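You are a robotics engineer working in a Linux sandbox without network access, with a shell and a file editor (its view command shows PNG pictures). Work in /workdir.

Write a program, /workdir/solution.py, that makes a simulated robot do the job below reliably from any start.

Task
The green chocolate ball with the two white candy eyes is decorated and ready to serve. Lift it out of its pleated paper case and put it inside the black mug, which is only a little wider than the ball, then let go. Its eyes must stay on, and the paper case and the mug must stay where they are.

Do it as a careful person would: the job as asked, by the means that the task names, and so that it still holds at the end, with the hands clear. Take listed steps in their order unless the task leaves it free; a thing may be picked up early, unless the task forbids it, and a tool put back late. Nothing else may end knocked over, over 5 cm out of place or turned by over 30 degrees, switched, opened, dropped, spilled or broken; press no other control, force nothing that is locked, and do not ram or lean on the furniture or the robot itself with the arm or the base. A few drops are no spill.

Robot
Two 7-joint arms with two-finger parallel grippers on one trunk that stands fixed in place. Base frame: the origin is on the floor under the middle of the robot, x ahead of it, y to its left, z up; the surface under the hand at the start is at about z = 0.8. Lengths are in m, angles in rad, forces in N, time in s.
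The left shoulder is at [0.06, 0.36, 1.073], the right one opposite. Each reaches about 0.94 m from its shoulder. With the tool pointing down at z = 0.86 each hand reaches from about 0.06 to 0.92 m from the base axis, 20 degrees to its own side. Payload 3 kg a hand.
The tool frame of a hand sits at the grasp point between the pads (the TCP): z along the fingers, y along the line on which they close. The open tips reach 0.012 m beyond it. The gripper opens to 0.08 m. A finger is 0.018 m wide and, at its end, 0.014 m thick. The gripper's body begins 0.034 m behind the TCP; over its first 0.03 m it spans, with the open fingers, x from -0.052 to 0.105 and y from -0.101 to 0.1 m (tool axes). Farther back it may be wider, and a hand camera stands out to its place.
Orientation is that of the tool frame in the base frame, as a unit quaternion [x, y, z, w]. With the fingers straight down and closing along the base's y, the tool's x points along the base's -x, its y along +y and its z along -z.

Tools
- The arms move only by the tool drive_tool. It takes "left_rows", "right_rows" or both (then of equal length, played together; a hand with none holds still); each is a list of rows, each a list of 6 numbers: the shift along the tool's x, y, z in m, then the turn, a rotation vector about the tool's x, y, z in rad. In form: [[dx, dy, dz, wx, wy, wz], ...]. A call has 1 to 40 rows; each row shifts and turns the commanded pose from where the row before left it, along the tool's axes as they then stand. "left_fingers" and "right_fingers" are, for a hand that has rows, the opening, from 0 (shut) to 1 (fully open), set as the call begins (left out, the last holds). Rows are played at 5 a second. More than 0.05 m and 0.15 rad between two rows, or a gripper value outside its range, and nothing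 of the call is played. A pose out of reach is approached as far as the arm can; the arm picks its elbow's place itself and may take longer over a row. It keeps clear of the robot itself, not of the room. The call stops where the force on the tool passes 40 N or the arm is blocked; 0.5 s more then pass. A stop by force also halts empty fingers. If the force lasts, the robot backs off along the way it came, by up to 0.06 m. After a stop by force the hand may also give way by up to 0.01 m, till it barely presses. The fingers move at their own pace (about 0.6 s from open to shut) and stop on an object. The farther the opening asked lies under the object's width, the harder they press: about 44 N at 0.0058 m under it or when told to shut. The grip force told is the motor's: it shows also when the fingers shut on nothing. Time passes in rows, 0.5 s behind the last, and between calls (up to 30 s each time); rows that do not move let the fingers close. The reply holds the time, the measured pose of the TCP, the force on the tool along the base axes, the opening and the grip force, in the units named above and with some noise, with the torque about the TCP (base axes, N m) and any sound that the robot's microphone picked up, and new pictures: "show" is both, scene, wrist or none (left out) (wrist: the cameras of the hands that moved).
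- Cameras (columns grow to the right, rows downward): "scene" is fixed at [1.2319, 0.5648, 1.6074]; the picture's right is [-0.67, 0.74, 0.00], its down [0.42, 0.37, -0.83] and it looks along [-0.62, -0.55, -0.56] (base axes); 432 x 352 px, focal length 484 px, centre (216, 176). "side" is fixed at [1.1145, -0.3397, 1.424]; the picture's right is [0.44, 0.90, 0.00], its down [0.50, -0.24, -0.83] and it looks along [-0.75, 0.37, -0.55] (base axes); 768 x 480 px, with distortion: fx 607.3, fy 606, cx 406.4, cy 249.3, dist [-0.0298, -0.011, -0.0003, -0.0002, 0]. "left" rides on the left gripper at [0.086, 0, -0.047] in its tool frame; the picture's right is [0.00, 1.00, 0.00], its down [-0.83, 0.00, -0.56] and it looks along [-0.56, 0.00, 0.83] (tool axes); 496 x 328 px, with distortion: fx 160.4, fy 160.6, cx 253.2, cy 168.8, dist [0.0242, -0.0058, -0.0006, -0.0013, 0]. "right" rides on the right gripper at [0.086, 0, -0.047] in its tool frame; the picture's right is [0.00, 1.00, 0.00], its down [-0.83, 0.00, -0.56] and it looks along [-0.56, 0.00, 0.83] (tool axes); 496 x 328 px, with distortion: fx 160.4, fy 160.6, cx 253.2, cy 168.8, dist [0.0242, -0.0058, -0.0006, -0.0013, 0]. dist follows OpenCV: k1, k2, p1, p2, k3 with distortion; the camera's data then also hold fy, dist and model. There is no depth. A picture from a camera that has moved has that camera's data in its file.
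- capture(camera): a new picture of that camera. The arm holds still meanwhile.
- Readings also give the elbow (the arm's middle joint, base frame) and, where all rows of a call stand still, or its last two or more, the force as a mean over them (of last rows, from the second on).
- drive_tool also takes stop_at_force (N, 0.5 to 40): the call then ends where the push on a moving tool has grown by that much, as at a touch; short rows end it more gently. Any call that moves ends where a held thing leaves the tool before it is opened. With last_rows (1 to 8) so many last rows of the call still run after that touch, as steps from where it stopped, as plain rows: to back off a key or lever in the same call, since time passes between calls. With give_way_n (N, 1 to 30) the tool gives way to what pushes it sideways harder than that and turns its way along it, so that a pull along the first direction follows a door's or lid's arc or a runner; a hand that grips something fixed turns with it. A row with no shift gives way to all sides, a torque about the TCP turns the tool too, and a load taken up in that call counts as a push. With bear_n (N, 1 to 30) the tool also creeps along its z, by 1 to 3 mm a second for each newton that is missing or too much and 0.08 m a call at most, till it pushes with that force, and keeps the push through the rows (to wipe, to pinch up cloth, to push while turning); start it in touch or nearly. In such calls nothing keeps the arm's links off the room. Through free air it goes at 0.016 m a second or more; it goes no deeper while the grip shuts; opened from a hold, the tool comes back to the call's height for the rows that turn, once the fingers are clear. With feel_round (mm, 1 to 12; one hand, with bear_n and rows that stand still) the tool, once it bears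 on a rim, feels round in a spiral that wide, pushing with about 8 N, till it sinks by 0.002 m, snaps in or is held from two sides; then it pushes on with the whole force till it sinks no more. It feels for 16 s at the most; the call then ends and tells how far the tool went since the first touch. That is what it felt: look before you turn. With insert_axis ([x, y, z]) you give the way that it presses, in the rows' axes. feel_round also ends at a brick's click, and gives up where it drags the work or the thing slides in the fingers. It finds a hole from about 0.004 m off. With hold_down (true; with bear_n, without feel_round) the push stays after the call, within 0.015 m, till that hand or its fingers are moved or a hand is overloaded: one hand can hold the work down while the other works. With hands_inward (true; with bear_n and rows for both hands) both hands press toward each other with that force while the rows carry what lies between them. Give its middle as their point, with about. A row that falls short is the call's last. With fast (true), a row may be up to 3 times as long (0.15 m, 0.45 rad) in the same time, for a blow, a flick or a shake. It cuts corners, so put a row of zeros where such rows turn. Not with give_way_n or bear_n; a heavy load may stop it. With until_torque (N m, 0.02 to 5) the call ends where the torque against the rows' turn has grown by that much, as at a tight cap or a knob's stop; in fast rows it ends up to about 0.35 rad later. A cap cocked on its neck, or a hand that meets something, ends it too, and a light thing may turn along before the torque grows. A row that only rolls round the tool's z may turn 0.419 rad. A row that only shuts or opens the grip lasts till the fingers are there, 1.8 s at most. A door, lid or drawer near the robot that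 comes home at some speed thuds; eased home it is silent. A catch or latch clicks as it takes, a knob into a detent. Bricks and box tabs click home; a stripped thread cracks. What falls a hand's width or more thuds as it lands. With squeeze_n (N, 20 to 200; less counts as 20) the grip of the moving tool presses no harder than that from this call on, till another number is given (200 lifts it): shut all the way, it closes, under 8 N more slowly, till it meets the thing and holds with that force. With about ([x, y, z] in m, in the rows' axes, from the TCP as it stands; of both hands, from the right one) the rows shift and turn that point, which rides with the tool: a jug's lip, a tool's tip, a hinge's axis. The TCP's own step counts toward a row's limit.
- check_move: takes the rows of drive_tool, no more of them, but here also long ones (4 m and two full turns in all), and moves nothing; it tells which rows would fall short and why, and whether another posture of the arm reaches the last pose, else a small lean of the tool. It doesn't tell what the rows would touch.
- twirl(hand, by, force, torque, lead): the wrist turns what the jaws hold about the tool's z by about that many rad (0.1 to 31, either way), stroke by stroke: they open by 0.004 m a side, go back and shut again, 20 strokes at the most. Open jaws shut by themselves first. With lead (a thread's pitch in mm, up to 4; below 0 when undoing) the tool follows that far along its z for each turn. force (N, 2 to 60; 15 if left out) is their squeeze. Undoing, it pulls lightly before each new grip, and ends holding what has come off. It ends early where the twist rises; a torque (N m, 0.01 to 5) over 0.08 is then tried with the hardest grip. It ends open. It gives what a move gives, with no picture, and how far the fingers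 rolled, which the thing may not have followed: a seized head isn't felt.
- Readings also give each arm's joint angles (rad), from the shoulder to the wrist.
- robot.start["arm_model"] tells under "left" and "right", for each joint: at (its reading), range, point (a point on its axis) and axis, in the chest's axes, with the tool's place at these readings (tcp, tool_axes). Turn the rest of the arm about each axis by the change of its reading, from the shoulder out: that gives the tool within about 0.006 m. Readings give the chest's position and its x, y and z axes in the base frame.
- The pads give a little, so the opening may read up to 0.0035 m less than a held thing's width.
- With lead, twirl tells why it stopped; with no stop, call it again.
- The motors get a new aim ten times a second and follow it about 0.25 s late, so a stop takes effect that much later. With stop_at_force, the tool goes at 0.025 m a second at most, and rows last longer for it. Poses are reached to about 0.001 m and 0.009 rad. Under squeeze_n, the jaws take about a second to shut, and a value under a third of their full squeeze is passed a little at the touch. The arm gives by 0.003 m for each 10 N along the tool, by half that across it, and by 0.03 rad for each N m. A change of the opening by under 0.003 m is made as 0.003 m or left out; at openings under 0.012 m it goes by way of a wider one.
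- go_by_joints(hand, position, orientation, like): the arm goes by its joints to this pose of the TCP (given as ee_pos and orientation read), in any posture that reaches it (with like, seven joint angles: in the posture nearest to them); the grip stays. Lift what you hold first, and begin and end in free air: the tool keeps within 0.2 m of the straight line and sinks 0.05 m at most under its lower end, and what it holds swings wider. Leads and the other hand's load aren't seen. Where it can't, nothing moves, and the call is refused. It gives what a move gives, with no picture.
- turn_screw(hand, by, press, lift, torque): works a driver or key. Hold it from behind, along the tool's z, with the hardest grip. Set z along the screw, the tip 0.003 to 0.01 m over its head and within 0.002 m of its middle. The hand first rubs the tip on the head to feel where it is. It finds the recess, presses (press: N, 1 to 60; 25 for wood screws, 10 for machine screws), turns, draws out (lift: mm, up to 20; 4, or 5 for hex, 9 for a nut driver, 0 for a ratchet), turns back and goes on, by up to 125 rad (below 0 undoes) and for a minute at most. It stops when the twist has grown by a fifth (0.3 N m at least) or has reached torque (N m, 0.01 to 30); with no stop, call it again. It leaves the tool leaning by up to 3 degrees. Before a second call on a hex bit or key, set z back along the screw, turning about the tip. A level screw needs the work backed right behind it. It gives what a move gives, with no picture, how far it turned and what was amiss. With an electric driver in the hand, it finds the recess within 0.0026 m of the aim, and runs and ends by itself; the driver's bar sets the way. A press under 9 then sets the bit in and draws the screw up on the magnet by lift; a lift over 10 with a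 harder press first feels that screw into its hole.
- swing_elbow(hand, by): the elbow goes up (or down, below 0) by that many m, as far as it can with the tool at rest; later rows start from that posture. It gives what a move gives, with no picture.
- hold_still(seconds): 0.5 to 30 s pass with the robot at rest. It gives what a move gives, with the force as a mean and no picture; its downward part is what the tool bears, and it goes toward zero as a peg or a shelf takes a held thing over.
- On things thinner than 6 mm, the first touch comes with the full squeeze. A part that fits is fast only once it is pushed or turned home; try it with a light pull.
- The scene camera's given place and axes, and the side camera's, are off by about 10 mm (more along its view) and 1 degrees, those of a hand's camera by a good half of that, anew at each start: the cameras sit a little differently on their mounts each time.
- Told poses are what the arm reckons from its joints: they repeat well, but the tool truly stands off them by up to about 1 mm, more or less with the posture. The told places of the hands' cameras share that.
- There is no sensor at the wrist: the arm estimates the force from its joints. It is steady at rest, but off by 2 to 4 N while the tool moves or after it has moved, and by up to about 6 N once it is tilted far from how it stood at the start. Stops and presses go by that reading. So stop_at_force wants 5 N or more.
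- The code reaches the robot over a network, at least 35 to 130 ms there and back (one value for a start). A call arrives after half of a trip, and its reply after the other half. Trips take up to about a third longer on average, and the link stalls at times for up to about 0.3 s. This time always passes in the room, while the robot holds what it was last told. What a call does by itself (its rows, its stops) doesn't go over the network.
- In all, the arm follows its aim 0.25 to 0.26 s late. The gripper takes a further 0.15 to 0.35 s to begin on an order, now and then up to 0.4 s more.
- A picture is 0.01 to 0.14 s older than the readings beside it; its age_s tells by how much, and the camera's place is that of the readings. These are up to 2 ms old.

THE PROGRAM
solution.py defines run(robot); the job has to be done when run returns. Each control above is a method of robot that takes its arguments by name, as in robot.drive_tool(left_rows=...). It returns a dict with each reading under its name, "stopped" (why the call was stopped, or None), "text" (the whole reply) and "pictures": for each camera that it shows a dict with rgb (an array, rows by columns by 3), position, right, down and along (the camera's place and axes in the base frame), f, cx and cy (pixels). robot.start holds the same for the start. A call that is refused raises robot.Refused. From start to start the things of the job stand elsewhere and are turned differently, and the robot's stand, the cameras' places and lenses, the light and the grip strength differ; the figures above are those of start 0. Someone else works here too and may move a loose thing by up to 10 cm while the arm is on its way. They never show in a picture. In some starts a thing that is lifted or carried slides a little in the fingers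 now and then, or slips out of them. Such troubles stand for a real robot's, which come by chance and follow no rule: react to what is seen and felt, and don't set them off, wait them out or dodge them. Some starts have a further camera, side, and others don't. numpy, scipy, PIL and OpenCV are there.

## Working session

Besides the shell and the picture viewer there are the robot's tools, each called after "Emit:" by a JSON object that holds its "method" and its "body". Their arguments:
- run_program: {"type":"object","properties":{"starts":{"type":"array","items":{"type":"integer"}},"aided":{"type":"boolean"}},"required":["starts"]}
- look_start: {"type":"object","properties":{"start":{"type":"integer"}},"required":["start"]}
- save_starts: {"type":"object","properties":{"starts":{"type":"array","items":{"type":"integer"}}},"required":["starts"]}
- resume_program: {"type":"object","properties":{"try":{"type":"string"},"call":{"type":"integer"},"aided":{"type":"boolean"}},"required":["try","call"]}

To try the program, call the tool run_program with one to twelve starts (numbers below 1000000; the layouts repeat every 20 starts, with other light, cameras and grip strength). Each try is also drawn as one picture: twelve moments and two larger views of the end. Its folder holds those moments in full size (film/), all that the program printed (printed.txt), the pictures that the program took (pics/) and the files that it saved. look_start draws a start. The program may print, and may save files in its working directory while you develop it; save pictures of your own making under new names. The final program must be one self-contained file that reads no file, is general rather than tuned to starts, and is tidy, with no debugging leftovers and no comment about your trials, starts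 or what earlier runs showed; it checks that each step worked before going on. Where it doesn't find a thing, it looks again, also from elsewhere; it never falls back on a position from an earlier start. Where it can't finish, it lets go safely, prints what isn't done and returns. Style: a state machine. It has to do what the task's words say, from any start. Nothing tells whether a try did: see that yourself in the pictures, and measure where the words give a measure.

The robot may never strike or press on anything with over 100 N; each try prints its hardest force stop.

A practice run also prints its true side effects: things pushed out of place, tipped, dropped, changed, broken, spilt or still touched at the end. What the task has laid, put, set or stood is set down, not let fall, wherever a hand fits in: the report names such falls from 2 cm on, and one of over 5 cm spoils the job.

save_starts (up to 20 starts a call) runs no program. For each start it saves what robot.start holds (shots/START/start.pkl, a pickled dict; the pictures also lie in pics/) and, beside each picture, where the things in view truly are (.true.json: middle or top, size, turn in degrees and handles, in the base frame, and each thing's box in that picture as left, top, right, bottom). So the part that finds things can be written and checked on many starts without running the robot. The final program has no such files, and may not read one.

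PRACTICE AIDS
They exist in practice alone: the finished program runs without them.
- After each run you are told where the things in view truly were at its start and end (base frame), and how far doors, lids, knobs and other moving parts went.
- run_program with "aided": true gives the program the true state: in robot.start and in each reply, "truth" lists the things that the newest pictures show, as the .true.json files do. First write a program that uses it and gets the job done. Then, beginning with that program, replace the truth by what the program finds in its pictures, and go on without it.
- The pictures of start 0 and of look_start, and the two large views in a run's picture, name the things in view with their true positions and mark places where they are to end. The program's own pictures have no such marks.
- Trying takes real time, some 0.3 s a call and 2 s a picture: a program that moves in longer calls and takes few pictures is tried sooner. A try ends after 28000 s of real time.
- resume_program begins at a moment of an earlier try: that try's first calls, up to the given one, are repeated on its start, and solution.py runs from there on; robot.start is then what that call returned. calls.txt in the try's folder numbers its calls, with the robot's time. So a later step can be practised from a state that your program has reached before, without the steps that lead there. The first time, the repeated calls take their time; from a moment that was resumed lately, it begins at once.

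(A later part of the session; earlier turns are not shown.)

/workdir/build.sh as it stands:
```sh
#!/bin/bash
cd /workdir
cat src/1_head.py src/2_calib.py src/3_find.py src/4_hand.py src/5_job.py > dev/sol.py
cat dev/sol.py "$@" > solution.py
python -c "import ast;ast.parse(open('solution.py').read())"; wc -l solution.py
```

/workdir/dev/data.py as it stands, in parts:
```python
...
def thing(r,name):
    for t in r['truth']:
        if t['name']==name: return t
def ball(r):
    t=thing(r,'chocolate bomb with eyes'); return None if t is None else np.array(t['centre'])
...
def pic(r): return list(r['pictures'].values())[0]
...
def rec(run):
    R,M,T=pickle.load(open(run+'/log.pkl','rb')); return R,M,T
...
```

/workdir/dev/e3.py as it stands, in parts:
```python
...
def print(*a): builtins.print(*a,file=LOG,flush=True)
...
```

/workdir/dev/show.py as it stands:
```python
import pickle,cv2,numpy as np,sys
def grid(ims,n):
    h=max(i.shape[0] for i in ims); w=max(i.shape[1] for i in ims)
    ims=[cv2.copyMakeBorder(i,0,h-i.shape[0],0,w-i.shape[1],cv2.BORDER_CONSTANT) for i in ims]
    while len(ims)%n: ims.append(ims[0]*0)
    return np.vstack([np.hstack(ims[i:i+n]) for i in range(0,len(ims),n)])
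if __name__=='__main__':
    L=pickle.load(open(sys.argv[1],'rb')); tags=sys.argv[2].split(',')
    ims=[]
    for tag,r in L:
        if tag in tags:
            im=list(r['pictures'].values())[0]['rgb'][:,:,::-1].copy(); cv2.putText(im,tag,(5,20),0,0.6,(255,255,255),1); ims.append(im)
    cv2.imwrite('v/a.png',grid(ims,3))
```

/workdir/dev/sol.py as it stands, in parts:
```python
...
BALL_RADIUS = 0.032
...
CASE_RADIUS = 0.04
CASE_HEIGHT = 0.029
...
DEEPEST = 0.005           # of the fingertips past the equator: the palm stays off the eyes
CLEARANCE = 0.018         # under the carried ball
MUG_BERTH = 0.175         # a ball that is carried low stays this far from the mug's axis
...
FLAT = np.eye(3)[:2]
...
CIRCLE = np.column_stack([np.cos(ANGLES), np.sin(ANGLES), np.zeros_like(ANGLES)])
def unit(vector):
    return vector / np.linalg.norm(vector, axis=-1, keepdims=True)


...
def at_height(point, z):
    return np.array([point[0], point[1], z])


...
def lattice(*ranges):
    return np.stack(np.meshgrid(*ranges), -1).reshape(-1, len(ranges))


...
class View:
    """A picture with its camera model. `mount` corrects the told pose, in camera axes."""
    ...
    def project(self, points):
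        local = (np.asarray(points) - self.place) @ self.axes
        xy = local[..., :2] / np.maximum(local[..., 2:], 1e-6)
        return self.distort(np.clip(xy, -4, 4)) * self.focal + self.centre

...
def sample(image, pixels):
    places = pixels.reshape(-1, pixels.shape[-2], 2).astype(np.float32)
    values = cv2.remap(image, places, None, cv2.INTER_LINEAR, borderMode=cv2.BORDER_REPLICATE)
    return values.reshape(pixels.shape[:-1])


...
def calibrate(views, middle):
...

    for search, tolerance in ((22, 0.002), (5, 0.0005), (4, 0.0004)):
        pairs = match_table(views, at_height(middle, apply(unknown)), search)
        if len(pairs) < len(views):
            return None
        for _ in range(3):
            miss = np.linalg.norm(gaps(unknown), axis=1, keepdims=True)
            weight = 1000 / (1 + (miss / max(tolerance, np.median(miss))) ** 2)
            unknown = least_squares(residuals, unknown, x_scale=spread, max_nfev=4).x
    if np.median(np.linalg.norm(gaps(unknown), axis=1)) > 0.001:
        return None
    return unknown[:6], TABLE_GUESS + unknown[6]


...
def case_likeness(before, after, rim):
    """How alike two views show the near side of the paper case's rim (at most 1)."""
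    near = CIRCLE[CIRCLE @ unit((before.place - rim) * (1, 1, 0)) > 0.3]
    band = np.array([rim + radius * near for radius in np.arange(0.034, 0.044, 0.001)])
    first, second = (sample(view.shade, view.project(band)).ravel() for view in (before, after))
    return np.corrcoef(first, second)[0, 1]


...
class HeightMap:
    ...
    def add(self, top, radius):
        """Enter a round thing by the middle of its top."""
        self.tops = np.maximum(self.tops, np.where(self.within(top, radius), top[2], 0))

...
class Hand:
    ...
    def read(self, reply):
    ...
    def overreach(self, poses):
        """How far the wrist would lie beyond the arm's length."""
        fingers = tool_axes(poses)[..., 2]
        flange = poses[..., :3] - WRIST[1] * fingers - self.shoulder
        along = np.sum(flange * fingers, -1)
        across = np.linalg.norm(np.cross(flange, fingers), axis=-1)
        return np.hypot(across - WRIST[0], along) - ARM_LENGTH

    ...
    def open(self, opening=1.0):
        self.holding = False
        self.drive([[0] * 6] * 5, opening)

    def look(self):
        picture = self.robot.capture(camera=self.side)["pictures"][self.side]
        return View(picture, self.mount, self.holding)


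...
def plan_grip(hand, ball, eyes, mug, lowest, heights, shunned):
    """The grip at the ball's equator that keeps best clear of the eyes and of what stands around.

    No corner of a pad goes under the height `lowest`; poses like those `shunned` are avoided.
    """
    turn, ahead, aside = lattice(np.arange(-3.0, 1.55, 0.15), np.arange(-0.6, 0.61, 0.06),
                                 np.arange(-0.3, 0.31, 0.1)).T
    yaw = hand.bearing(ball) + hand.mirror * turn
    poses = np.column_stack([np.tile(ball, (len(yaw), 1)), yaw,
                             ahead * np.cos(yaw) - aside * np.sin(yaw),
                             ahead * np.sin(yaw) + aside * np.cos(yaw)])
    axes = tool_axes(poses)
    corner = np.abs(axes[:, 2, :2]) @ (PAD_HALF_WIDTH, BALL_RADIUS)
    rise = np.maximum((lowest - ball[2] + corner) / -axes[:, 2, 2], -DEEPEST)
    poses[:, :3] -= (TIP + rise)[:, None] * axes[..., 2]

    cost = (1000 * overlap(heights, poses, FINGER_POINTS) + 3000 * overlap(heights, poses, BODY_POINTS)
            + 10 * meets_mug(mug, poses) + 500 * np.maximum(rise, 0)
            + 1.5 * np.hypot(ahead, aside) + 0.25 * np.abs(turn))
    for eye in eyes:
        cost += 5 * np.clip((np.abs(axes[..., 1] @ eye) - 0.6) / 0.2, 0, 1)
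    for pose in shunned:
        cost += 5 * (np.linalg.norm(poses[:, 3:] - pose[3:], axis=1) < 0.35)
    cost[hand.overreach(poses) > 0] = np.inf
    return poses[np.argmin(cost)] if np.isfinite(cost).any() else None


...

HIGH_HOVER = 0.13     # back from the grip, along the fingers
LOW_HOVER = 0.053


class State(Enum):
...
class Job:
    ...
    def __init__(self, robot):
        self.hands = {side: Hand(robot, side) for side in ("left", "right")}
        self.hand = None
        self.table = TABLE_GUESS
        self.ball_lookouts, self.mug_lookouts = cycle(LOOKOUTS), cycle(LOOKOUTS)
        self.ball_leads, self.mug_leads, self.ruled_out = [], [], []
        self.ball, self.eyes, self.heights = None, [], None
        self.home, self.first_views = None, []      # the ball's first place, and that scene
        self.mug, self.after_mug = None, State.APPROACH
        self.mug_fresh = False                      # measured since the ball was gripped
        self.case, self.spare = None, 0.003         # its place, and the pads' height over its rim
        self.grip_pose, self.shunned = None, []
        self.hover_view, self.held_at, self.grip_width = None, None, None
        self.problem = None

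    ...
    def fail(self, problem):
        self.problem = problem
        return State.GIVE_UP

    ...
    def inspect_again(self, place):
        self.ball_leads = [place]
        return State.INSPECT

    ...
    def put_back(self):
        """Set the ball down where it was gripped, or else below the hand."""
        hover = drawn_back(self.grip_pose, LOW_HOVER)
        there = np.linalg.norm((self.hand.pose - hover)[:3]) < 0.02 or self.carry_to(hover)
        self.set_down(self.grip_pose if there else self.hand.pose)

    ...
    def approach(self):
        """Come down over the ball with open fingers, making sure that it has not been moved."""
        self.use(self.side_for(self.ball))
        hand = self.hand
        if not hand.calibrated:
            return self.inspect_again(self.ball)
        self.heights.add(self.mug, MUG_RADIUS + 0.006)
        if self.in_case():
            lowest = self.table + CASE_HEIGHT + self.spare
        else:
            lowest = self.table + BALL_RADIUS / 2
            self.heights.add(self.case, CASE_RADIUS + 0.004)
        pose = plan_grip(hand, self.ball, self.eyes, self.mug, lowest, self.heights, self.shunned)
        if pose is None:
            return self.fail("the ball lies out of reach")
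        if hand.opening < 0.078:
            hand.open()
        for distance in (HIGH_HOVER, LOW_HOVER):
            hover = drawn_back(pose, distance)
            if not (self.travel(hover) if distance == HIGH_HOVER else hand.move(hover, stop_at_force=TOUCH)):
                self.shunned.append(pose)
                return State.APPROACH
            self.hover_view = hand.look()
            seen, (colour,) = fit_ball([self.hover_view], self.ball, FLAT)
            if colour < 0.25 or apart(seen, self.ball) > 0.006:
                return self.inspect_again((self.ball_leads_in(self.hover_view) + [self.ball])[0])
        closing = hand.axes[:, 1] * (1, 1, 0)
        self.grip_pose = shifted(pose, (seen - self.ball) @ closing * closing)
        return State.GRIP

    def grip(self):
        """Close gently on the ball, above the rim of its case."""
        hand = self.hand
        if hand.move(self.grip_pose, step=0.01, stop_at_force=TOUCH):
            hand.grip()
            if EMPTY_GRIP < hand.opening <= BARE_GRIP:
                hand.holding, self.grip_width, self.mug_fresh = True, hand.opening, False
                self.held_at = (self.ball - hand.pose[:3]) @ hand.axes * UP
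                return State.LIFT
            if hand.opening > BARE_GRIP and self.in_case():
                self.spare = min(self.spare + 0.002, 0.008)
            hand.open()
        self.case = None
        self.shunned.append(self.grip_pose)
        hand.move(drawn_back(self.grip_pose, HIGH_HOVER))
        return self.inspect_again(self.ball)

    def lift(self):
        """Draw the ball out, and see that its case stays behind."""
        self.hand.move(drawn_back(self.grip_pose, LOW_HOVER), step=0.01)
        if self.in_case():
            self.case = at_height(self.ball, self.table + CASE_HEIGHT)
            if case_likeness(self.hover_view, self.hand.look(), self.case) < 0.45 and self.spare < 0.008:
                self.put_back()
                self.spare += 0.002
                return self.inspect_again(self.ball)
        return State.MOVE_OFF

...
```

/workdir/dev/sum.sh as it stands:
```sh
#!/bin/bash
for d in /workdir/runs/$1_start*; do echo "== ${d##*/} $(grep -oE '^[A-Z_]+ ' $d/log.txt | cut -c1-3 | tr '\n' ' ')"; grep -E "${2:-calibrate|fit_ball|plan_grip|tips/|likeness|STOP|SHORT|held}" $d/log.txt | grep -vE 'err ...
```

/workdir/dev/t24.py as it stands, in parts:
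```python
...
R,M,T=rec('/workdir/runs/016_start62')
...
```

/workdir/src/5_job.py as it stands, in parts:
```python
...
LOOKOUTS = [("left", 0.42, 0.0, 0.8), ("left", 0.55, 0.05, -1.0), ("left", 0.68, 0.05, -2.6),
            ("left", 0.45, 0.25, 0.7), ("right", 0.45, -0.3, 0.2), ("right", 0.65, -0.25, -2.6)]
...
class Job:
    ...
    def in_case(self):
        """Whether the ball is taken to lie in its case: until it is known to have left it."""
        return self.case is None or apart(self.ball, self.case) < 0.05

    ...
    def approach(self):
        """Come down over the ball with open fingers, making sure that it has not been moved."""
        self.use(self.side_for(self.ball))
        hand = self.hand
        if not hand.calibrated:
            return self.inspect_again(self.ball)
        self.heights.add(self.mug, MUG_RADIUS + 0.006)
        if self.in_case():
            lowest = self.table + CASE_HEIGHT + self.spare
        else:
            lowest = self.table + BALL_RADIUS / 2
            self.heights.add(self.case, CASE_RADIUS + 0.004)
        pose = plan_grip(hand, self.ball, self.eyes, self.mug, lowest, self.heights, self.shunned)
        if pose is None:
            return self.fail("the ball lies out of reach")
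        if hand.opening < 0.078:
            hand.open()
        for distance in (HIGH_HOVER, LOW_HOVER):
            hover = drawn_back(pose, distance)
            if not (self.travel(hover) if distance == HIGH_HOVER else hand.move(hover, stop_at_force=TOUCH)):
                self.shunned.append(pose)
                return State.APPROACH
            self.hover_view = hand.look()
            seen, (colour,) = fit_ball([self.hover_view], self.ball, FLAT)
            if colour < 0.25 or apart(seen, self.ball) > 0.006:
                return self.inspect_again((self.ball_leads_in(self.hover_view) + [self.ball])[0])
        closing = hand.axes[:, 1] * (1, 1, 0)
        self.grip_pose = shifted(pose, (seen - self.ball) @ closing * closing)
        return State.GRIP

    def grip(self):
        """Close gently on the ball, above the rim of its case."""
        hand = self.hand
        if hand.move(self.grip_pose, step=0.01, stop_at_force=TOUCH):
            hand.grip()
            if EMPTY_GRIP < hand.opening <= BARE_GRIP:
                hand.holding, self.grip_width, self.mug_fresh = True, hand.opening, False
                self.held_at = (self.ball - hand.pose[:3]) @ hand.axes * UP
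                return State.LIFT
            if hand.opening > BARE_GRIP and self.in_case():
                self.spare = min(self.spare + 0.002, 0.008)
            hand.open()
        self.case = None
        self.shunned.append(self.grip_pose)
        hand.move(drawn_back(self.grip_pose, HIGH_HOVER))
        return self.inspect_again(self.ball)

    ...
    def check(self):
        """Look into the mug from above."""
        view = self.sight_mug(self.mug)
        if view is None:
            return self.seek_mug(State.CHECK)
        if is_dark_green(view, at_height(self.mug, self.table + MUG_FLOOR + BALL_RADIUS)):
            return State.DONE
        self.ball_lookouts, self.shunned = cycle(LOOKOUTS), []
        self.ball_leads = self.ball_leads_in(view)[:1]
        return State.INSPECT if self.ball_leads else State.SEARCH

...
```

```bash
cd /workdir; python - <<'EOF'
import sys; sys.path.insert(0,'dev')
from data import *
R,_,_=rec('runs/016_start62')
last=None
for i,(s,r) in enumerate(R[:40]):
    c=[t for t in r['truth'] if 'case' in t['name']]
    b=thing(r,'chocolate bomb with eyes')
    txt=str([{k:v for k,v in t.items() if k not in('box','name')} for t in c])+str(b and {k:v for k,v in b.items() if k not in('box','name')})
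    if txt!=last: print(i,s,txt[:420])
    last=txt
EOF
```

```text
0 SEARCH []{'centre': [0.811, 0.053, 0.833], 'size': [0.064, 0.064, 0.064], 'yaw': -90.0, 'tilt': 0, 'foot_top_z': [0.801, 0.866]}
1 INSPECT [{'centre': [0.812, 0.05, 0.815], 'size': [0.079, 0.079, 0.029], 'yaw': -70.0, 'tilt': 0, 'foot_top_z': [0.8, 0.829]}]{'centre': [0.811, 0.053, 0.833], 'size': [0.064, 0.064, 0.064], 'yaw': -90.0, 'tilt': 0, 'foot_top_z': [0.801, 0.866]}
9 INSPECT [{'centre': [0.823, 0.056, 0.816], 'size': [0.079, 0.079, 0.029], 'yaw': -81.0, 'tilt': 0, 'foot_top_z': [0.802, 0.831]}]{'centre': [0.824, 0.059, 0.833], 'size': [0.064, 0.064, 0.064], 'yaw': -101.0, 'tilt': 0, 'foot_top_z': [0.8, 0.865]}
16 LIFT [{'centre': [0.82, 0.069, 0.868], 'size': [0.079, 0.079, 0.029], 'yaw': -81.0, 'tilt': 0, 'foot_top_z': [0.853, 0.882]}]{'centre': [0.82, 0.071, 0.884], 'size': [0.064, 0.064, 0.064], 'yaw': -100.0, 'tilt': 0, 'foot_top_z': [0.851, 0.916]}
17 INSPECT [{'centre': [0.825, 0.057, 0.816], 'size': [0.079, 0.079, 0.029], 'yaw': -82.0, 'tilt': 0, 'foot_top_z': [0.802, 0.831]}]{'centre': [0.826, 0.059, 0.833], 'size': [0.064, 0.064, 0.064], 'yaw': -101.0, 'tilt': 0, 'foot_top_z': [0.8, 0.865]}
24 LIFT [{'centre': [0.818, 0.064, 0.869], 'size': [0.079, 0.079, 0.029], 'yaw': -82.0, 'tilt': 1, 'foot_top_z': [0.854, 0.884]}]{'centre': [0.819, 0.066, 0.885], 'size': [0.064, 0.064, 0.064], 'yaw': -101.0, 'tilt': 1, 'foot_top_z': [0.852, 0.917]}
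25 INSPECT [{'centre': [0.826, 0.06, 0.816], 'size': [0.079, 0.079, 0.029], 'yaw': -82.0, 'tilt': 0, 'foot_top_z': [0.802, 0.831]}]{'centre': [0.827, 0.061, 0.833], 'size': [0.064, 0.064, 0.064], 'yaw': -101.0, 'tilt': 0, 'foot_top_z': [0.8, 0.865]}
32 LIFT [{'centre': [0.819, 0.067, 0.87], 'size': [0.079, 0.079, 0.029], 'yaw': -82.0, 'tilt': 0, 'foot_top_z': [0.856, 0.885]}]{'centre': [0.82, 0.069, 0.886], 'size': [0.064, 0.064, 0.064], 'yaw': -101.0, 'tilt': 0, 'foot_top_z': [0.854, 0.918]}
33 MOVE_OFF [{'centre': [0.706, 0.035, 0.871], 'size': [0.079, 0.079, 0.029], 'yaw': -82.0, 'tilt': 0, 'foot_top_z': [0.856, 0.885]}]{'centre': [0.707, 0.037, 0.886], 'size': [0.064, 0.064, 0.064], 'yaw': -101.0, 'tilt': 0, 'foot_top_z': [0.854, 0.919]}
34 CARRY [{'centre': [0.536, -0.01, 0.916], 'size': [0.079, 0.079, 0.029], 'yaw': -90.0, 'tilt': 10, 'foot_top_z': [0.892, 0.94]}]{'centre': [0.539, -0.01, 0.932], 'size': [0.064, 0.064, 0.064], 'yaw': -109.0, 'tilt': 10, 'foot_top_z': [0.893, 0.971]}
35 FIND_MUG [{'centre': [0.584, -0.05, 1.025], 'size': [0.079, 0.079, 0.029], 'yaw': -90.0, 'tilt': 10, 'foot_top_z': [1.001, 1.049]}]{'centre': [0.587, -0.05, 1.04], 'size': [0.064, 0.064, 0.064], 'yaw': -109.0, 'tilt': 10, 'foot_top_z': [1.002, 1.079]}
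36 FIND_MUG [{'centre': [0.416, -0.003, 1.136], 'size': [0.079, 0.079, 0.029], 'yaw': -52.0, 'tilt': 10, 'foot_top_z': [1.112, 1.16]}]{'centre': [0.418, -0.001, 1.152], 'size': [0.064, 0.064, 0.064], 'yaw': -70.0, 'tilt': 10, 'foot_top_z': [1.113, 1.19]}
37 FIND_MUG [{'centre': [0.549, 0.052, 1.137], 'size': [0.079, 0.079, 0.029], 'yaw': -142.0, 'tilt': 10, 'foot_top_z': [1.113, 1.161]}]{'centre': [0.551, 0.049, 1.152], 'size': [0.064, 0.064, 0.064], 'yaw': -161.0, 'tilt': 10, 'foot_top_z': [1.114, 1.191]}
38 FIND_MUG [{'centre': [0.683, 0.053, 1.136], 'size': [0.079, 0.079, 0.029], 'yaw': 133.0, 'tilt': 10, 'foot_top_z': [1.112, 1.159]}]{'centre': [0.681, 0.051, 1.151], 'size': [0.064, 0.064, 0.064], 'yaw': 114.0, 'tilt': 10, 'foot_top_z': [1.113, 1.189]}
39 FIND_MUG [{'centre': [0.449, 0.248, 1.136], 'size': [0.079, 0.079, 0.029], 'yaw': -29.0, 'tilt': 10, 'foot_top_z': [1.112, 1.16]}]{'centre': [0.451, 0.251, 1.152], 'size': [0.064, 0.064, 0.064], 'yaw': -48.0, 'tilt': 10, 'foot_top_z': [1.113, 1.191]}
```

```bash
cd /workdir; cat dev/t24.py | head -40; cat > dev/t26.py <<'EOF'
import sys,re; sys.path.insert(0,'/workdir/dev')
from data import *
from sol import *
def like2(before,after,rim,reach):
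    near = CIRCLE[CIRCLE @ unit((before.place - rim) * (1, 1, 0)) > 0.3]
    band = np.array([rim + radius * near for radius in np.arange(0.034, 0.044, 0.001)])
    first = sample(before.shade, before.project(band)).ravel()
    best=(-1,None)
    for s in lattice(*[np.arange(-reach,reach+1e-6,0.001)]*2)@FLAT:
        c=np.corrcoef(first,sample(after.shade, after.project(band+s)).ravel())[0,1]
        if c>best[0]: best=(c,s[:2]*1e3)
    return best
for run in sorted(glob.glob('/workdir/runs/00[789]_start*')+glob.glob('/workdir/runs/01[12356]_start*')):
    try: R,M,T=rec(run)
    except Exception: continue
    for i,(s,r) in enumerate(R):
        if s=='LIFT' and i>0 and R[i-1][0]=='APPROACH':
            side=list(r['pictures'])[0]; b=ball(R[i-1][1])
            if b is None: continue
            a,c=View(pic(R[i-1][1]),M[side]),View(pic(r),M[side],True)
            rim=at_height(b,0.829); case=[t for t in r['truth'] if 'case' in t['name']]
            l=like2(a,c,rim,0.006)
            print(run[-11:],i,f'{case_likeness(a,c,rim):.2f} {l[0]:.2f}',l[1],case and case[0]['centre'][2])
EOF
python dev/t26.py
```

```text
from data import *
from sol import *
np.set_printoptions(precision=3)
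R,M,T=rec('/workdir/runs/016_start62')
ims=[]
for s,r in R:
    if s in('APPROACH','LIFT','MOVE_OFF'):
        im=bright(pic(r)['rgb'])[90:328,120:390]; im=cv2.resize(im,None,fx=1.3,fy=1.3); cv2.putText(im,f'{s} {r["clock"]:.0f}',(2,14),0,0.5,(255,255,255),1); ims.append(im)
        c=thing(r,'paper case of the bomb with eyes'); print(s,round(r['clock']),ball(r),c and (c['centre'],c['tilt'],c['foot_top_z']))
while len(ims)%4: ims.append(ims[0]*0)
cv2.imwrite('/workdir/v/g62.png',np.vstack([np.hstack(ims[i:i+4]) for i in range(0,len(ims),4)]))
007_start42 9 0.80 0.80 [0. 0.] 0.815
007_start43 9 0.93 0.93 [0. 0.] 0.815
007_start44 9 0.90 0.92 [ 0. -1.] 0.815
007_start44 18 0.67 0.69 [ 0. -1.] 0.815
007_start45 9 0.90 0.90 [0. 0.] 0.815
007_start46 9 0.86 0.89 [1. 0.] 0.815
007_start46 18 0.83 0.83 [0. 0.] 0.815
007_start47 9 0.87 0.87 [0. 0.] 0.815
007_start47 18 0.02 0.15 [6. 6.] 0.814
008_start43 9 0.83 0.90 [1. 0.] 0.815
008_start43 18 0.76 0.83 [-1. -6.] 0.815
008_start48 9 0.92 0.92 [0. 0.] 0.815
008_start48 18 0.40 0.56 [ 2. -6.] 0.815
008_start49 9 0.83 0.86 [1. 0.] 0.815
008_start49 18 -0.17 -0.02 [-5.  6.] 0.815
008_start50 9 0.83 0.83 [0. 0.] 0.815
008_start50 18 0.95 0.95 [0. 0.] 0.815
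008_start51 9 0.90 0.90 [0. 1.] 0.815
008_start51 19 0.86 0.95 [ 0. -1.] 0.815
008_start52 9 0.86 0.86 [0. 0.] 0.815
008_start52 18 0.87 0.92 [ 0. -1.] 0.815
009_start53 9 0.91 0.91 [0. 0.] 0.815
009_start53 18 0.87 0.87 [0. 0.] 0.815
009_start53 43 0.75 0.75 [0. 0.] 0.815
009_start53 52 0.77 0.77 [0. 0.] 0.815
009_start54 9 0.93 0.93 [0. 0.] 0.815
009_start55 9 0.78 0.86 [0. 1.] 0.815
009_start55 18 0.86 0.86 [0. 0.] 0.815
009_start56 9 0.88 0.88 [0. 0.] 0.815
009_start56 28 0.95 0.95 [0. 0.] 0.815
009_start56 37 0.85 0.85 [0. 0.] 0.815
009_start56 54 0.57 0.66 [1. 6.] []
009_start56 63 0.89 0.89 [0. 6.] []
009_start57 9 0.94 0.96 [1. 0.] 0.815
009_start57 18 0.93 0.93 [0. 0.] 0.815
009_start57 28 -0.30 0.18 [-6. -6.] 0.815
009_start57 37 0.92 0.96 [1. 1.] 0.815
009_start58 18 0.92 0.92 [0. 0.] 0.815
012_start44 9 0.86 0.91 [1. 1.] 0.815
012_start44 18 0.88 0.88 [0. 0.] 0.815
012_start47 9 0.82 0.84 [0. 1.] 0.815
012_start47 18 0.88 0.88 [0. 0.] 0.815
012_start53 9 0.70 0.82 [1. 2.] 0.815
012_start56 9 0.59 0.76 [0. 1.] 0.815
012_start58 9 0.91 0.91 [0. 0.] 0.815
012_start59 9 0.83 0.85 [0. 1.] 0.815
012_start60 9 0.84 0.93 [1. 1.] 0.815
012_start60 18 0.88 0.89 [1. 0.] 0.815
012_start61 9 0.82 0.82 [0. 0.] 0.815
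013_start63 9 0.90 0.90 [0. 0.] 0.815
013_start64 9 0.84 0.87 [0. 1.] 0.815
013_start65 9 0.89 0.89 [0. 0.] 0.815
013_start66 28 0.81 0.85 [1. 0.] 0.815
013_start67 15 0.92 0.93 [1. 1.] 0.815
013_start68 15 0.94 0.94 [0. 0.] 0.815
015_start62 15 0.85 0.90 [1. 1.] 0.815
015_start69 15 0.93 0.93 [0. 0.] 0.815
015_start70 15 0.84 0.86 [1. 1.] 0.815
015_start71 15 0.79 0.83 [0. 1.] 0.815
016_start62 16 0.21 0.27 [ 3. -1.] 0.868
016_start62 24 0.41 0.46 [1. 1.] 0.869
016_start62 32 0.47 0.50 [0. 1.] 0.87
016_start63 9 0.37 0.42 [-1.  1.] 0.815
016_start63 24 0.70 0.73 [-1.  0.] 0.815
016_start65 23 0.82 0.85 [0. 1.] 0.815
016_start70 9 0.72 0.79 [-1.  0.] 0.816
```

```bash
cd /workdir; cp -r src dev/src_v2; python - <<'EOF'
import re
def sub(f,a,b):
    s=open(f).read(); assert s.count(a)==1,(f,a,s.count(a)); open(f,'w').write(s.replace(a,b))
sub('src/2_calib.py','''            unknown = least_squares(residuals, unknown, x_scale=spread, max_nfev=4).x
''','''            unknown = least_squares(residuals, unknown, x_scale=spread, max_nfev=4).x
        if abs(unknown[6]) < 0.0035:    # so little off the told height is more likely noise
            spread[6] = 0.0004
''')
sub('src/3_find.py','''    first, second = (sample(view.shade, view.project(band)).ravel() for view in (before, after))
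    return np.corrcoef(first, second)[0, 1]
''','''    first = sample(before.shade, before.project(band)).ravel()
    return max(np.corrcoef(first, sample(after.shade, after.project(band + shift)).ravel())[0, 1]
               for shift in 0.001 * lattice(range(-2, 3), range(-2, 3)) @ FLAT)
''')
sub('src/4_hand.py','''    cost[hand.overreach(poses) > 0] = np.inf
''','''    hovers = np.column_stack([poses[:, :3] - HIGH_HOVER * axes[..., 2], poses[:, 3:]])
    cost[np.maximum(hand.overreach(poses), hand.overreach(hovers)) > 0] = np.inf
''')
sub('src/5_job.py','''
HIGH_HOVER = 0.13     # back from the grip, along the fingers
LOW_HOVER = 0.053
''','')
sub('src/1_head.py','''CLEARANCE = 0.018 ''','''SPARE = 0.0035            # of the pads over the case's rim
HIGH_HOVER = 0.13         # back from the grip, along the fingers
LOW_HOVER = 0.053
CLEARANCE = 0.018 ''')
sub('src/5_job.py','''        self.case, self.spare = None, 0.003         # its place, and the pads' height over its rim
''','''        self.case, self.catches = None, 0           # its place, and how often a grip has caught it
''')
sub('src/5_job.py','''self.table + CASE_HEIGHT + self.spare
''','''self.table + CASE_HEIGHT + SPARE + 0.002 * min(self.catches, 2)
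''')
sub('src/5_job.py','''                self.spare = min(self.spare + 0.002, 0.008)
''','''                self.catches += 1
''')
sub('src/5_job.py','''            if case_likeness(self.hover_view, self.hand.look(), self.case) < 0.45 and self.spare < 0.008:
                self.put_back()
                self.spare += 0.002
                return self.inspect_again(self.ball)
''','''            if case_likeness(self.hover_view, self.hand.look(), self.case) < 0.55:
                self.catches += 1
                if self.catches > 4:
                    return self.fail("the paper case sticks to the ball")
                self.put_back()
                return self.inspect_again(self.ball)
''')
EOF
./build.sh dev/harness.py; grep -n "spare" src/* dev/*.py | grep -v "^dev/sol.py" | head
```

```text
1175 solution.py
dev/faults.py:9:        if k=='low': self.spare=-0.001
```

```bash
cd /workdir; python - <<'EOF'
def sub(f,a,b):
    s=open(f).read(); assert s.count(a)==1,(f,a,s.count(a)); open(f,'w').write(s.replace(a,b))
f='src/5_job.py'
sub(f,'''        if self.in_case():
            lowest = self.table + CASE_HEIGHT + SPARE + 0.002 * min(self.catches, 2)
        else:
            lowest = self.table + BALL_RADIUS / 2
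            self.heights.add(self.case, CASE_RADIUS + 0.004)
''','''        lowest = self.table + CASE_HEIGHT + SPARE + 0.002 * min(self.catches, 2)
        if not self.in_case():
            self.heights.add(self.case, CASE_RADIUS + 0.004)
            lowest = self.table + (BALL_RADIUS if self.shunned else BALL_RADIUS / 2)
''')
sub(f,'''                hand.holding, self.grip_width, self.mug_fresh = True, hand.opening, False
''','''                hand.holding, self.grip_width = True, hand.opening
                self.mug_fresh, self.shunned = False, []
''')
sub(f,'''        self.case = None
        self.shunned.append(self.grip_pose)
''','''        self.shunned.append(self.grip_pose)
''')
sub(f,'''        self.ball_lookouts, self.shunned = cycle(LOOKOUTS), []
''','''        self.ball_lookouts = cycle(LOOKOUTS)
''')
EOF
./build.sh dev/harness.py
```

```text
1174 solution.py
```

Emit:
{"method": "run_program", "body": {"starts": [62,82,60,67,73,79], "aided": true}}

```text
start 62: the program ran to its end; ended at 55 s after 33 calls; force stops 0; side effects: none; picture: runs/017_start62/film.png
truly, at the start (base frame, m): chocolate bomb with eyes middle [0.811, 0.053, 0.833], turned -90.0 degrees; mug middle [0.528, 0.006, 0.847], turned 113.0 degrees; round piping nozzle middle [0.672, -0.394, 0.814], turned -4.0 degrees; short flameless candle middle [0.848, -0.188, 0.875], turned -50.0 degrees; grass piping nozzle middle [0.751, -0.394, 0.814], turned -177.0 degrees; round-tip piping bag middle [0.669, -0.488, 0.82]; grass-tip piping bag middle [0.752, -0.488, 0.821]
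truly, at the end (base frame, m): chocolate bomb with eyes middle [0.533, -0.009, 0.839], turned -81.0 degrees; mug middle [0.528, 0.006, 0.847], turned 113.0 degrees; right eye of the bomb middle [0.536, -0.018, 0.872], turned -107.0 degrees; left eye of the bomb middle [0.526, -0.004, 0.872], turned -69.0 degrees; paper case of the bomb with eyes middle [0.812, 0.05, 0.815], turned -70.0 degrees; short flameless candle middle [0.848, -0.188, 0.875], turned -50.0 degrees; food brush middle [0.883, 0.02, 0.842], turned -111.0 degrees; small bowl middle [0.867, -0.006, 0.82], turned -90.0 degrees; skull stopper middle [0.956, -0.122, 0.945], turned -108.0 degrees; bat stopper middle [0.959, 0.003, 0.934], turned -95.0 degrees; skeleton hand ornament middle [0.798, 0.218, 0.821], turned -90.0 degrees; string lights middle [0.911, 0.078, 0.81]; potion bottle middle [0.956, -0.122, 0.864], turned -108.0 degrees; potion bottle middle [0.959, 0.003, 0.858], turned -95.0 degrees; round piping nozzle middle [0.672, -0.394, 0.814], turned -4.0 degrees
The ball is in the mug.

start 82: the program ran to its end; ended at 56 s after 34 calls; force stops 0; side effects: none; picture: runs/017_start82/film.png
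truly, at the start (base frame, m): chocolate bomb with eyes middle [0.812, 0.053, 0.833], turned -90.0 degrees; mug middle [0.528, 0.006, 0.847], turned 113.0 degrees; short flameless candle middle [0.848, -0.188, 0.875], turned -50.0 degrees; skull stopper middle [0.956, -0.122, 0.945], turned -108.0 degrees; round piping nozzle middle [0.672, -0.394, 0.814], turned -4.0 degrees; right eye of the bomb middle [0.813, 0.043, 0.866], turned -116.0 degrees; grass piping nozzle middle [0.751, -0.394, 0.814], turned -177.0 degrees; left eye of the bomb middle [0.806, 0.059, 0.866], turned -79.0 degrees
truly, at the end (base frame, m): chocolate bomb with eyes middle [0.535, -0.011, 0.839], turned -133.0 degrees; mug middle [0.528, 0.007, 0.847], turned 113.0 degrees; right eye of the bomb middle [0.514, 0.003, 0.862], turned -138.0 degrees; left eye of the bomb middle [0.52, 0.017, 0.853], turned -137.0 degrees; paper case of the bomb with eyes middle [0.812, 0.051, 0.815], turned -70.0 degrees; short flameless candle middle [0.848, -0.188, 0.875], turned -50.0 degrees; food brush middle [0.883, 0.02, 0.842], turned -111.0 degrees; small bowl middle [0.867, -0.006, 0.82], turned -90.0 degrees; skull stopper middle [0.956, -0.122, 0.945], turned -108.0 degrees; bat stopper middle [0.959, 0.003, 0.934], turned -95.0 degrees; skeleton hand ornament middle [0.798, 0.217, 0.821], turned -90.0 degrees; string lights middle [0.911, 0.078, 0.81]; potion bottle middle [0.956, -0.122, 0.864], turned -108.0 degrees; potion bottle middle [0.959, 0.003, 0.858], turned -95.0 degrees; round piping nozzle middle [0.672, -0.394, 0.814], turned -4.0 degrees
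The ball is in the mug.

start 60: the program ran to its end; ended at 98 s after 55 calls; force stops 0; side effects: none; picture: runs/017_start60/film.png
truly, at the start (base frame, m): chocolate bomb with eyes middle [0.762, 0.053, 0.833], turned -90.0 degrees; mug middle [0.509, -0.055, 0.847], turned -176.0 degrees; short flameless candle middle [0.798, -0.188, 0.875], turned -50.0 degrees; round piping nozzle middle [0.622, -0.394, 0.814], turned -4.0 degrees; grass piping nozzle middle [0.701, -0.394, 0.814], turned -177.0 degrees; round-tip piping bag middle [0.619, -0.488, 0.82]; skeleton hand ornament middle [0.748, 0.217, 0.821], turned -90.0 degrees; skull stopper middle [0.906, -0.122, 0.945], turned -108.0 degrees; grass-tip piping bag middle [0.702, -0.488, 0.821]; left eye of the bomb middle [0.756, 0.059, 0.866], turned -79.0 degrees; eye dish middle [0.805, -0.41, 0.807], turned -90.0 degrees; right eye of the bomb middle [0.763, 0.043, 0.866], turned -116.0 degrees
truly, at the end (base frame, m): chocolate bomb with eyes middle [0.528, -0.054, 0.839], turned -129.0 degrees; mug middle [0.509, -0.055, 0.847], turned -176.0 degrees; right eye of the bomb middle [0.524, -0.062, 0.872], turned -155.0 degrees; left eye of the bomb middle [0.528, -0.045, 0.872], turned -118.0 degrees; short flameless candle middle [0.798, -0.188, 0.875], turned -50.0 degrees; paper case of the bomb with eyes middle [0.763, 0.05, 0.815], turned -71.0 degrees; food brush middle [0.833, 0.02, 0.842], turned -111.0 degrees; small bowl middle [0.817, -0.006, 0.82], turned -90.0 degrees; bat stopper middle [0.909, 0.003, 0.934], turned -95.0 degrees; potion bottle middle [0.906, -0.122, 0.864], turned -108.0 degrees; round piping nozzle middle [0.622, -0.394, 0.814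], turned -4.0 degrees; potion bottle middle [0.909, 0.003, 0.858], turned -95.0 degrees; grass piping nozzle middle [0.701, -0.394, 0.814], turned -177.0 degrees; string lights middle [0.861, 0.078, 0.81]; lace cloth middle [0.887, 0.08, 0.8], its own corners [[0.588, 0.48, 0.8], [0.588, -0.32, 0.8], [1.185, -0.32, 0.8], [1.185, 0.48, 0.8]], 100% lying open; skeleton hand ornament middle [0.748, 0.217, 0.821], turned -90.0 degrees
The ball is in the mug.

start 67: the program ran to its end; ended at 185 s after 102 calls; force stops 0; side effects: none; picture: runs/017_start67/film.png
truly, at the start (base frame, m): chocolate bomb with eyes middle [0.761, 0.053, 0.833], turned -90.0 degrees; mug middle [0.416, -0.251, 0.847], turned -111.0 degrees; round piping nozzle middle [0.622, -0.394, 0.814], turned -4.0 degrees; left eye of the bomb middle [0.755, 0.06, 0.866], turned -79.0 degrees; round-tip piping bag middle [0.619, -0.488, 0.82]; right eye of the bomb middle [0.763, 0.044, 0.866], turned -116.0 degrees; grass piping nozzle middle [0.701, -0.394, 0.814], turned -177.0 degrees; grass-tip piping bag middle [0.702, -0.488, 0.821]; short flameless candle middle [0.798, -0.188, 0.875], turned -50.0 degrees; skeleton hand ornament middle [0.748, 0.218, 0.821], turned -90.0 degrees; paper case of the bomb with eyes middle [0.762, 0.05, 0.815], turned -70.0 degrees; bat stopper middle [0.909, 0.003, 0.934], turned -95.0 degrees; eye dish middle [0.805, -0.41, 0.807], turned -90.0 degrees; food brush middle [0.833, 0.02, 0.842], turned -111.0 degrees
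truly, at the end (base frame, m): chocolate bomb with eyes middle [0.421, -0.235, 0.839], turned 65.0 degrees; mug middle [0.416, -0.251, 0.847], turned -111.0 degrees; right eye of the bomb middle [0.447, -0.217, 0.825], turned 104.0 degrees; left eye of the bomb middle [0.437, -0.222, 0.811], turned 46.0 degrees; round piping nozzle middle [0.622, -0.394, 0.814], turned -4.0 degrees; round-tip piping bag middle [0.619, -0.488, 0.82]; grass piping nozzle middle [0.701, -0.394, 0.814], turned -177.0 degrees; grass-tip piping bag middle [0.702, -0.488, 0.821]; short flameless candle middle [0.798, -0.188, 0.875], turned -50.0 degrees; eye dish middle [0.805, -0.41, 0.807], turned -90.0 degrees
The ball is in the mug.

start 73: the program ran to its end; ended at 57 s after 33 calls; force stops 0; side effects: none; picture: runs/017_start73/film.png
truly, at the start (base frame, m): chocolate bomb with eyes middle [0.812, 0.053, 0.833], turned -90.0 degrees; mug middle [0.57, 0.03, 0.847], turned 15.0 degrees; short flameless candle middle [0.848, -0.188, 0.875], turned -50.0 degrees; round piping nozzle middle [0.672, -0.394, 0.814], turned -4.0 degrees; grass piping nozzle middle [0.751, -0.394, 0.814], turned -177.0 degrees; skeleton hand ornament middle [0.798, 0.217, 0.821], turned -90.0 degrees; skull stopper middle [0.956, -0.122, 0.945], turned -108.0 degrees; round-tip piping bag middle [0.669, -0.488, 0.82]; right eye of the bomb middle [0.813, 0.043, 0.866], turned -116.0 degrees; left eye of the bomb middle [0.806, 0.059, 0.866], turned -79.0 degrees
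truly, at the end (base frame, m): chocolate bomb with eyes middle [0.553, 0.028, 0.839], turned -125.0 degrees; mug middle [0.57, 0.031, 0.847], turned 15.0 degrees; right eye of the bomb middle [0.534, 0.036, 0.867], turned -136.0 degrees; left eye of the bomb middle [0.538, 0.051, 0.859], turned -125.0 degrees; paper case of the bomb with eyes middle [0.811, 0.051, 0.815], turned -70.0 degrees; food brush middle [0.883, 0.02, 0.842], turned -111.0 degrees; short flameless candle middle [0.848, -0.188, 0.875], turned -50.0 degrees; small bowl middle [0.867, -0.006, 0.82], turned -90.0 degrees; bat stopper middle [0.959, 0.003, 0.934], turned -95.0 degrees; skull stopper middle [0.956, -0.122, 0.945], turned -108.0 degrees; skeleton hand ornament middle [0.798, 0.217, 0.821], turned -90.0 degrees; string lights middle [0.911, 0.078, 0.81]; potion bottle middle [0.959, 0.003, 0.858], turned -95.0 degrees; potion bottle middle [0.956, -0.122, 0.864], turned -108.0 degrees; lace cloth middle [0.937, 0.08, 0.8], its own corners [[0.638, 0.48, 0.8], [0.638, -0.32, 0.8], [1.235, -0.32, 0.8], [1.235, 0.48, 0.8]], 100% lying open
The ball is in the mug.

start 79: the program ran to its end; ended at 55 s after 32 calls; force stops 0; side effects: none; picture: runs/017_start79/film.png
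truly, at the start (base frame, m): chocolate bomb with eyes middle [0.811, 0.003, 0.833], turned -90.0 degrees; mug middle [0.482, 0.024, 0.847], turned 111.0 degrees; skeleton hand ornament middle [0.798, 0.168, 0.821], turned -90.0 degrees; left eye of the bomb middle [0.805, 0.01, 0.866], turned -79.0 degrees; short flameless candle middle [0.848, -0.238, 0.875], turned -50.0 degrees; right eye of the bomb middle [0.813, -0.006, 0.866], turned -116.0 degrees; paper case of the bomb with eyes middle [0.812, 0.0, 0.815], turned -70.0 degrees; skull stopper middle [0.956, -0.172, 0.945], turned -108.0 degrees
truly, at the end (base frame, m): chocolate bomb with eyes middle [0.489, 0.005, 0.839], turned -87.0 degrees; mug middle [0.482, 0.024, 0.847], turned 111.0 degrees; right eye of the bomb middle [0.491, -0.004, 0.872], turned -113.0 degrees; left eye of the bomb middle [0.482, 0.012, 0.872], turned -76.0 degrees; paper case of the bomb with eyes middle [0.812, 0.001, 0.815], turned -70.0 degrees; food brush middle [0.883, -0.03, 0.842], turned -111.0 degrees; small bowl middle [0.867, -0.056, 0.82], turned -90.0 degrees; short flameless candle middle [0.848, -0.238, 0.875], turned -50.0 degrees; skeleton hand ornament middle [0.798, 0.168, 0.821], turned -90.0 degrees; bat stopper middle [0.959, -0.047, 0.934], turned -95.0 degrees
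The ball is in the mug.
```

```bash
cd /workdir; dev/sum.sh 017 "calibrate|plan_grip|tips/|likeness|STOP|SHORT" 900; cat runs/017_start67/log.txt | cut -c1-170 | sed -n '14,100p'
```

```text
== 017_start60 SEA INS FIN APP GRI LIF MOV INS APP GRI LIF MOV CAR LOW REL CHE END 
calibrate [-0.2 -0.8 2.1 -7.4 11. 9. ] table 0.7998|plan_grip left off [ 0. -0. 12.] turn -0.45 lean -0.00 0.00|LIFT open 0.0621 tips/ball [ 3.6 -0.6 0. ]|case_likeness 0.89|STOP stopped in row 5 (left hand): the force on the tool changed by as much as was asked; the commanded pose now lies on the row's line, as far along as the tool got None 48.6|SHORT [688.4 17.6 849.3] [ 0.5 0.6 2. 1.8 -2.8 3.5]|plan_grip left off [0. 0. 7.] turn 0.45 lean -0.00 0.00|LIFT open 0.0621 tips/ball [ 2.2 1. -5. ]|RELEASE open 0.0621 tips/mug [ 2.6 -1.3 0.8]|
== 017_start62 SEA INS FIN APP GRI LIF MOV CAR LOW REL CHE END 
calibrate [ 4.2 1.6 -13.4 -7.6 -10.6 -6.5] table 0.8000|plan_grip left off [-1. 1.2 13. ] turn -0.45 lean 0.08 -0.09|LIFT open 0.0619 tips/ball [ 3.9 -1.6 0.3]|case_likeness 0.81|RELEASE open 0.0619 tips/mug [2.8 0.6 1.2]|
== 017_start67 SEA INS FIN APP APP GRI LIF MOV REC CHE INS APP GRI LIF REC CHE INS APP GRI LIF MOV CAR REC CHE INS APP GRI LIF MOV CAR LOW REL CHE END 
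calibrate [ 3.2 2.2 -20.1 -5.1 2.4 -8.4] table 0.7999|plan_grip left off [ 0. -0. 12.] turn -0.45 lean -0.00 0.00|SHORT [762.9 50.9 974.4] [ 2.7 -2. -4.1 -3.1 -5.2 -6.4]|plan_grip left off [ 0. -0. 12.] turn -1.05 lean -0.00 0.00|LIFT open 0.0621 tips/ball [ 0.4 -2.2 -0.2]|case_likeness 0.86|STOP stopped in row 10 (left hand): the held thing left the tool; the commanded pose is now the measured one None 47.6|plan_grip left off [0. 0. 7.] turn -0.00 lean -0.00 0.00|LIFT open 0.0621 tips/ball [-0.3 0.4 -5.8]|STOP stopped in row 6 (left hand): the held thing left the tool; the commanded pose is now the measured one None 88.5|plan_grip left off [-1. -0.4 6.9] turn 0.45 lean 0.14 0.06|LIFT open 0.0621 tips/ball [ 1.1 0.1 -5.5]|STOP stopped in row 8 (left hand): the held thing left the tool; the commanded pose is now the measured one None 137.1|plan_grip left off [0.4 0.1 7. ] turn -1.95 lean 
== 017_start73 SEA INS FIN APP GRI LIF MOV CAR LOW REL CHE END 
calibrate [-1.3 1.1 -9.6 0.1 2.2 6.2] table 0.7999|plan_grip left off [-1.6 0.1 13. ] turn 0.30 lean 0.12 -0.01|LIFT open 0.0618 tips/ball [-0.1 0.5 1.2]|case_likeness 0.86|RELEASE open 0.0608 tips/mug [3.8 0.2 1.1]|
== 017_start79 SEA INS FIN APP GRI LIF MOV CAR LOW REL CHE END 
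calibrate [ 7.6 4.6 13.2 2.6 4.7 0.3] table 0.7999|plan_grip left off [-2.5 2.3 13.8] turn -0.30 lean 0.18 -0.16|LIFT open 0.0618 tips/ball [ 1.7 -0.2 0.9]|case_likeness 0.74|RELEASE open 0.0618 tips/mug [1.1 0.7 1.3]|
== 017_start82 SEA INS FIN APP GRI LIF MOV CAR LOW REL CHE END 
calibrate [ 1.5 -2.9 0.1 -2.8 14.5 11.8] table 0.7999|plan_grip left off [-1.6 0.1 13. ] turn 0.30 lean 0.12 -0.01|LIFT open 0.0619 tips/ball [-0. 1.1 -0.3]|case_likeness 0.85|RELEASE open 0.0619 tips/mug [ 2.2 -0. 0.4]|
APPROACH t=27 left [ 458.4 -279.8 1058.8] open 0.0799 
    plan_grip left off [ 0. -0. 12.] turn -0.45 lean -0.00 0.00
   SHORT [762.9  50.9 974.4] [ 2.7 -2.  -4.1 -3.1 -5.2 -6.4]
APPROACH t=31 left [765.6  48.9 970.3] open 0.0799 
    plan_grip left off [ 0. -0. 12.] turn -1.05 lean -0.00 0.00
    fit_ball [761.9  50.9 832.4] err [ 0.9 -2.1 -0.6] col [66.1]
    fit_ball [761.9  50.4 832.4] err [ 0.9 -2.6 -0.6] col [62.5]
GRIP t=38 left [762.8  50.6 896.6] open 0.0799 
LIFT t=43 left [761.5  50.8 844.8] open 0.0621 tips/ball [ 0.4 -2.2 -0.2]
    case_likeness 0.86
MOVE_OFF t=45 left [761.9  50.9 897.5] open 0.0621 
   STOP stopped in row 10 (left hand): the held thing left the tool; the commanded pose is now the measured one None 47.6
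RECOVER t=48 left [615.5 -72.9 897.5] open 0.0543 
CHECK t=51 left [ 615.9  -73.  1049.8] open 0.0799 
    mugs 1.27@[ 422.8 -234.3]e[-0.  -1.1]
    is_dark_green False
INSPECT t=53 left [ 457.5 -289.5 1057.1] open 0.0799 
    fit_ball [636.7 -53.7 831.4] err [ 0.7  1.3 -1.6] col [69.8 68.4 45.4 73.9 69.3]
    find_eyes 2 [ -5.6   5.   33.2   1.8 -10.1  32.4]
    is_sphere True
    fit_ball [636.2 -53.7 832.4] err [ 0.2  1.3 -0.6] col [69.6 68.2 45.2 75.  68.7]
APPROACH t=69 left [ 654.7 -109.3 1047.8] open 0.0799 
    plan_grip left off [0. 0. 7.] turn -0.00 lean -0.00 0.00
    fit_ball [635.7 -54.9 832.4] err [-0.3  0.1 -0.6] col [54.5]
    fit_ball [635.  -54.2 832.4] err [-1.   0.8 -0.6] col [48.7]
GRIP t=81 left [636.2 -53.5 892. ] open 0.0799 
LIFT t=87 left [635.6 -54.6 839.2] open 0.0621 tips/ball [-0.3  0.4 -5.8]
   STOP stopped in row 6 (left hand): the held thing left the tool; the commanded pose is now the measured one None 88.5
RECOVER t=88 left [635.7 -55.3 892.8] open 0.0599 
CHECK t=92 left [ 635.3  -55.2 1050. ] open 0.0797 
    mugs 1.26@[ 422.8 -234.3]e[-0. -1.]
    is_dark_green False
INSPECT t=94 left [ 458.2 -290.5 1057.5] open 0.0797 
   elbow -0.634 -0.634 None
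   elbow -0.654 -0.654 None
   elbow -0.524 -0.524 None
    fit_ball [ 559.3 -115.6  832.4] err [ 0.3 -0.6  0.4] col [75.  75.7 38.7 93.5 88.7]
    find_eyes 2 [-24.5 -15.7  17.6 -23.   23.1   9.5]
    is_sphere True
    fit_ball [ 559.3 -115.6  832.4] err [ 0.3 -0.6  0.4] col [75.  75.7 38.7 93.5 88.7]
APPROACH t=113 left [ 573.5 -172.8 1046.8] open 0.0797 
    plan_grip left off [-1.  -0.4  6.9] turn 0.45 lean 0.14 0.06
   elbow -0.852 -0.188 None
    fit_ball [ 561.5 -113.9  832.4] err [2.5 1.1 0.4] col [82.7]
    fit_ball [ 559.8 -115.6  832.4] err [ 0.8 -0.6  0.4] col [33.]
GRIP t=127 left [ 550.8 -119.4  892.4] open 0.0797 
LIFT t=133 left [ 558.3 -115.6  838.3] open 0.0621 tips/ball [ 1.1  0.1 -5.5]
MOVE_OFF t=135 left [ 551.1 -118.4  891.8] open 0.0621 
    fit_held_ball 0.84 off [ 0.3  0.3 -1. ] err [ 1.1 -0.4 -1.1]
CARRY t=135 left [ 551.1 -118.4  891.8] open 0.0621 
    carry z 0.958
   STOP stopped in row 8 (left hand): the held thing left the tool; the commanded pose is now the measured one None 137.1
RECOVER t=137 left [ 507.7 -158.3  959.5] open 0.0583 
CHECK t=141 left [ 507.7 -158.8 1050.1] open 0.0794 
    mugs 1.19@[ 422.6 -234.5]e[-0.2 -1.3]
    is_dark_green False
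INSPECT t=142 left [ 457.9 -290.  1058.7] open 0.0794 
    fit_ball [ 511.9 -152.9  832.9] err [0.9 0.1 0.9] col [82.4 82.4 52.4 93.5 93.3]
    find_eyes 2 [16.6 25.4 15.3 30.5 -7.5 13.1]
    is_sphere True
    fit_ball [ 511.9 -152.9  832.4] err [0.9 0.1 0.4] col [82.9 82.6 52.1 93.7 93.1]
APPROACH t=158 left [ 518.1 -211.5 1048.1] open 0.0794 
    plan_grip left off [0.4 0.1 7. ] turn -1.95 lean -0.06 -0.02
    fit_ball [ 510.9 -152.9  832.4] err [-0.1  0.1  0.4] col [98.7]
    fit_ball [ 510.7 -152.9  832.4] err [-0.3  0.1  0.4] col [96.7]
GRIP t=167 left [ 515.7 -151.   892. ] open 0.0794 
LIFT t=173 left [ 512.5 -152.5  839.2] open 0.0624 tips/ball [ 0.8  0.3 -4.8]
MOVE_OFF t=174 left [ 513.9 -151.3  892.6] open 0.0624 
    fit_held_ball 0.76 off [-2.1 -1.1  3.3] err [-1.7 -0.5 -1.1]
CARRY t=174 left [ 513.9 -151.3  892.6] open 0.0624 
    carry z 0.96
    fit_lip 0.67 moved [-0.4  0.4] err [-0.6 -0.9]
    fit_held_ball 0.77 off [ 1.5 -0.8  4.8] err [ 1.2 -0.6 -0.1]
LOWER t=179 left [ 421.7 -232.7  955.1] open 0.0624 
RELEASE t=182 left [ 421.4 -233.   907.5] open 0.0624 tips/mug [-1.4  0.2  0.5]
CHECK t=183 left [ 421.3 -233.   907.5] open 0.0764 
    mugs 1.47@[ 423.2 -234.2]e[ 0.4 -0.9]
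    is_dark_green True
END None 185.1
```

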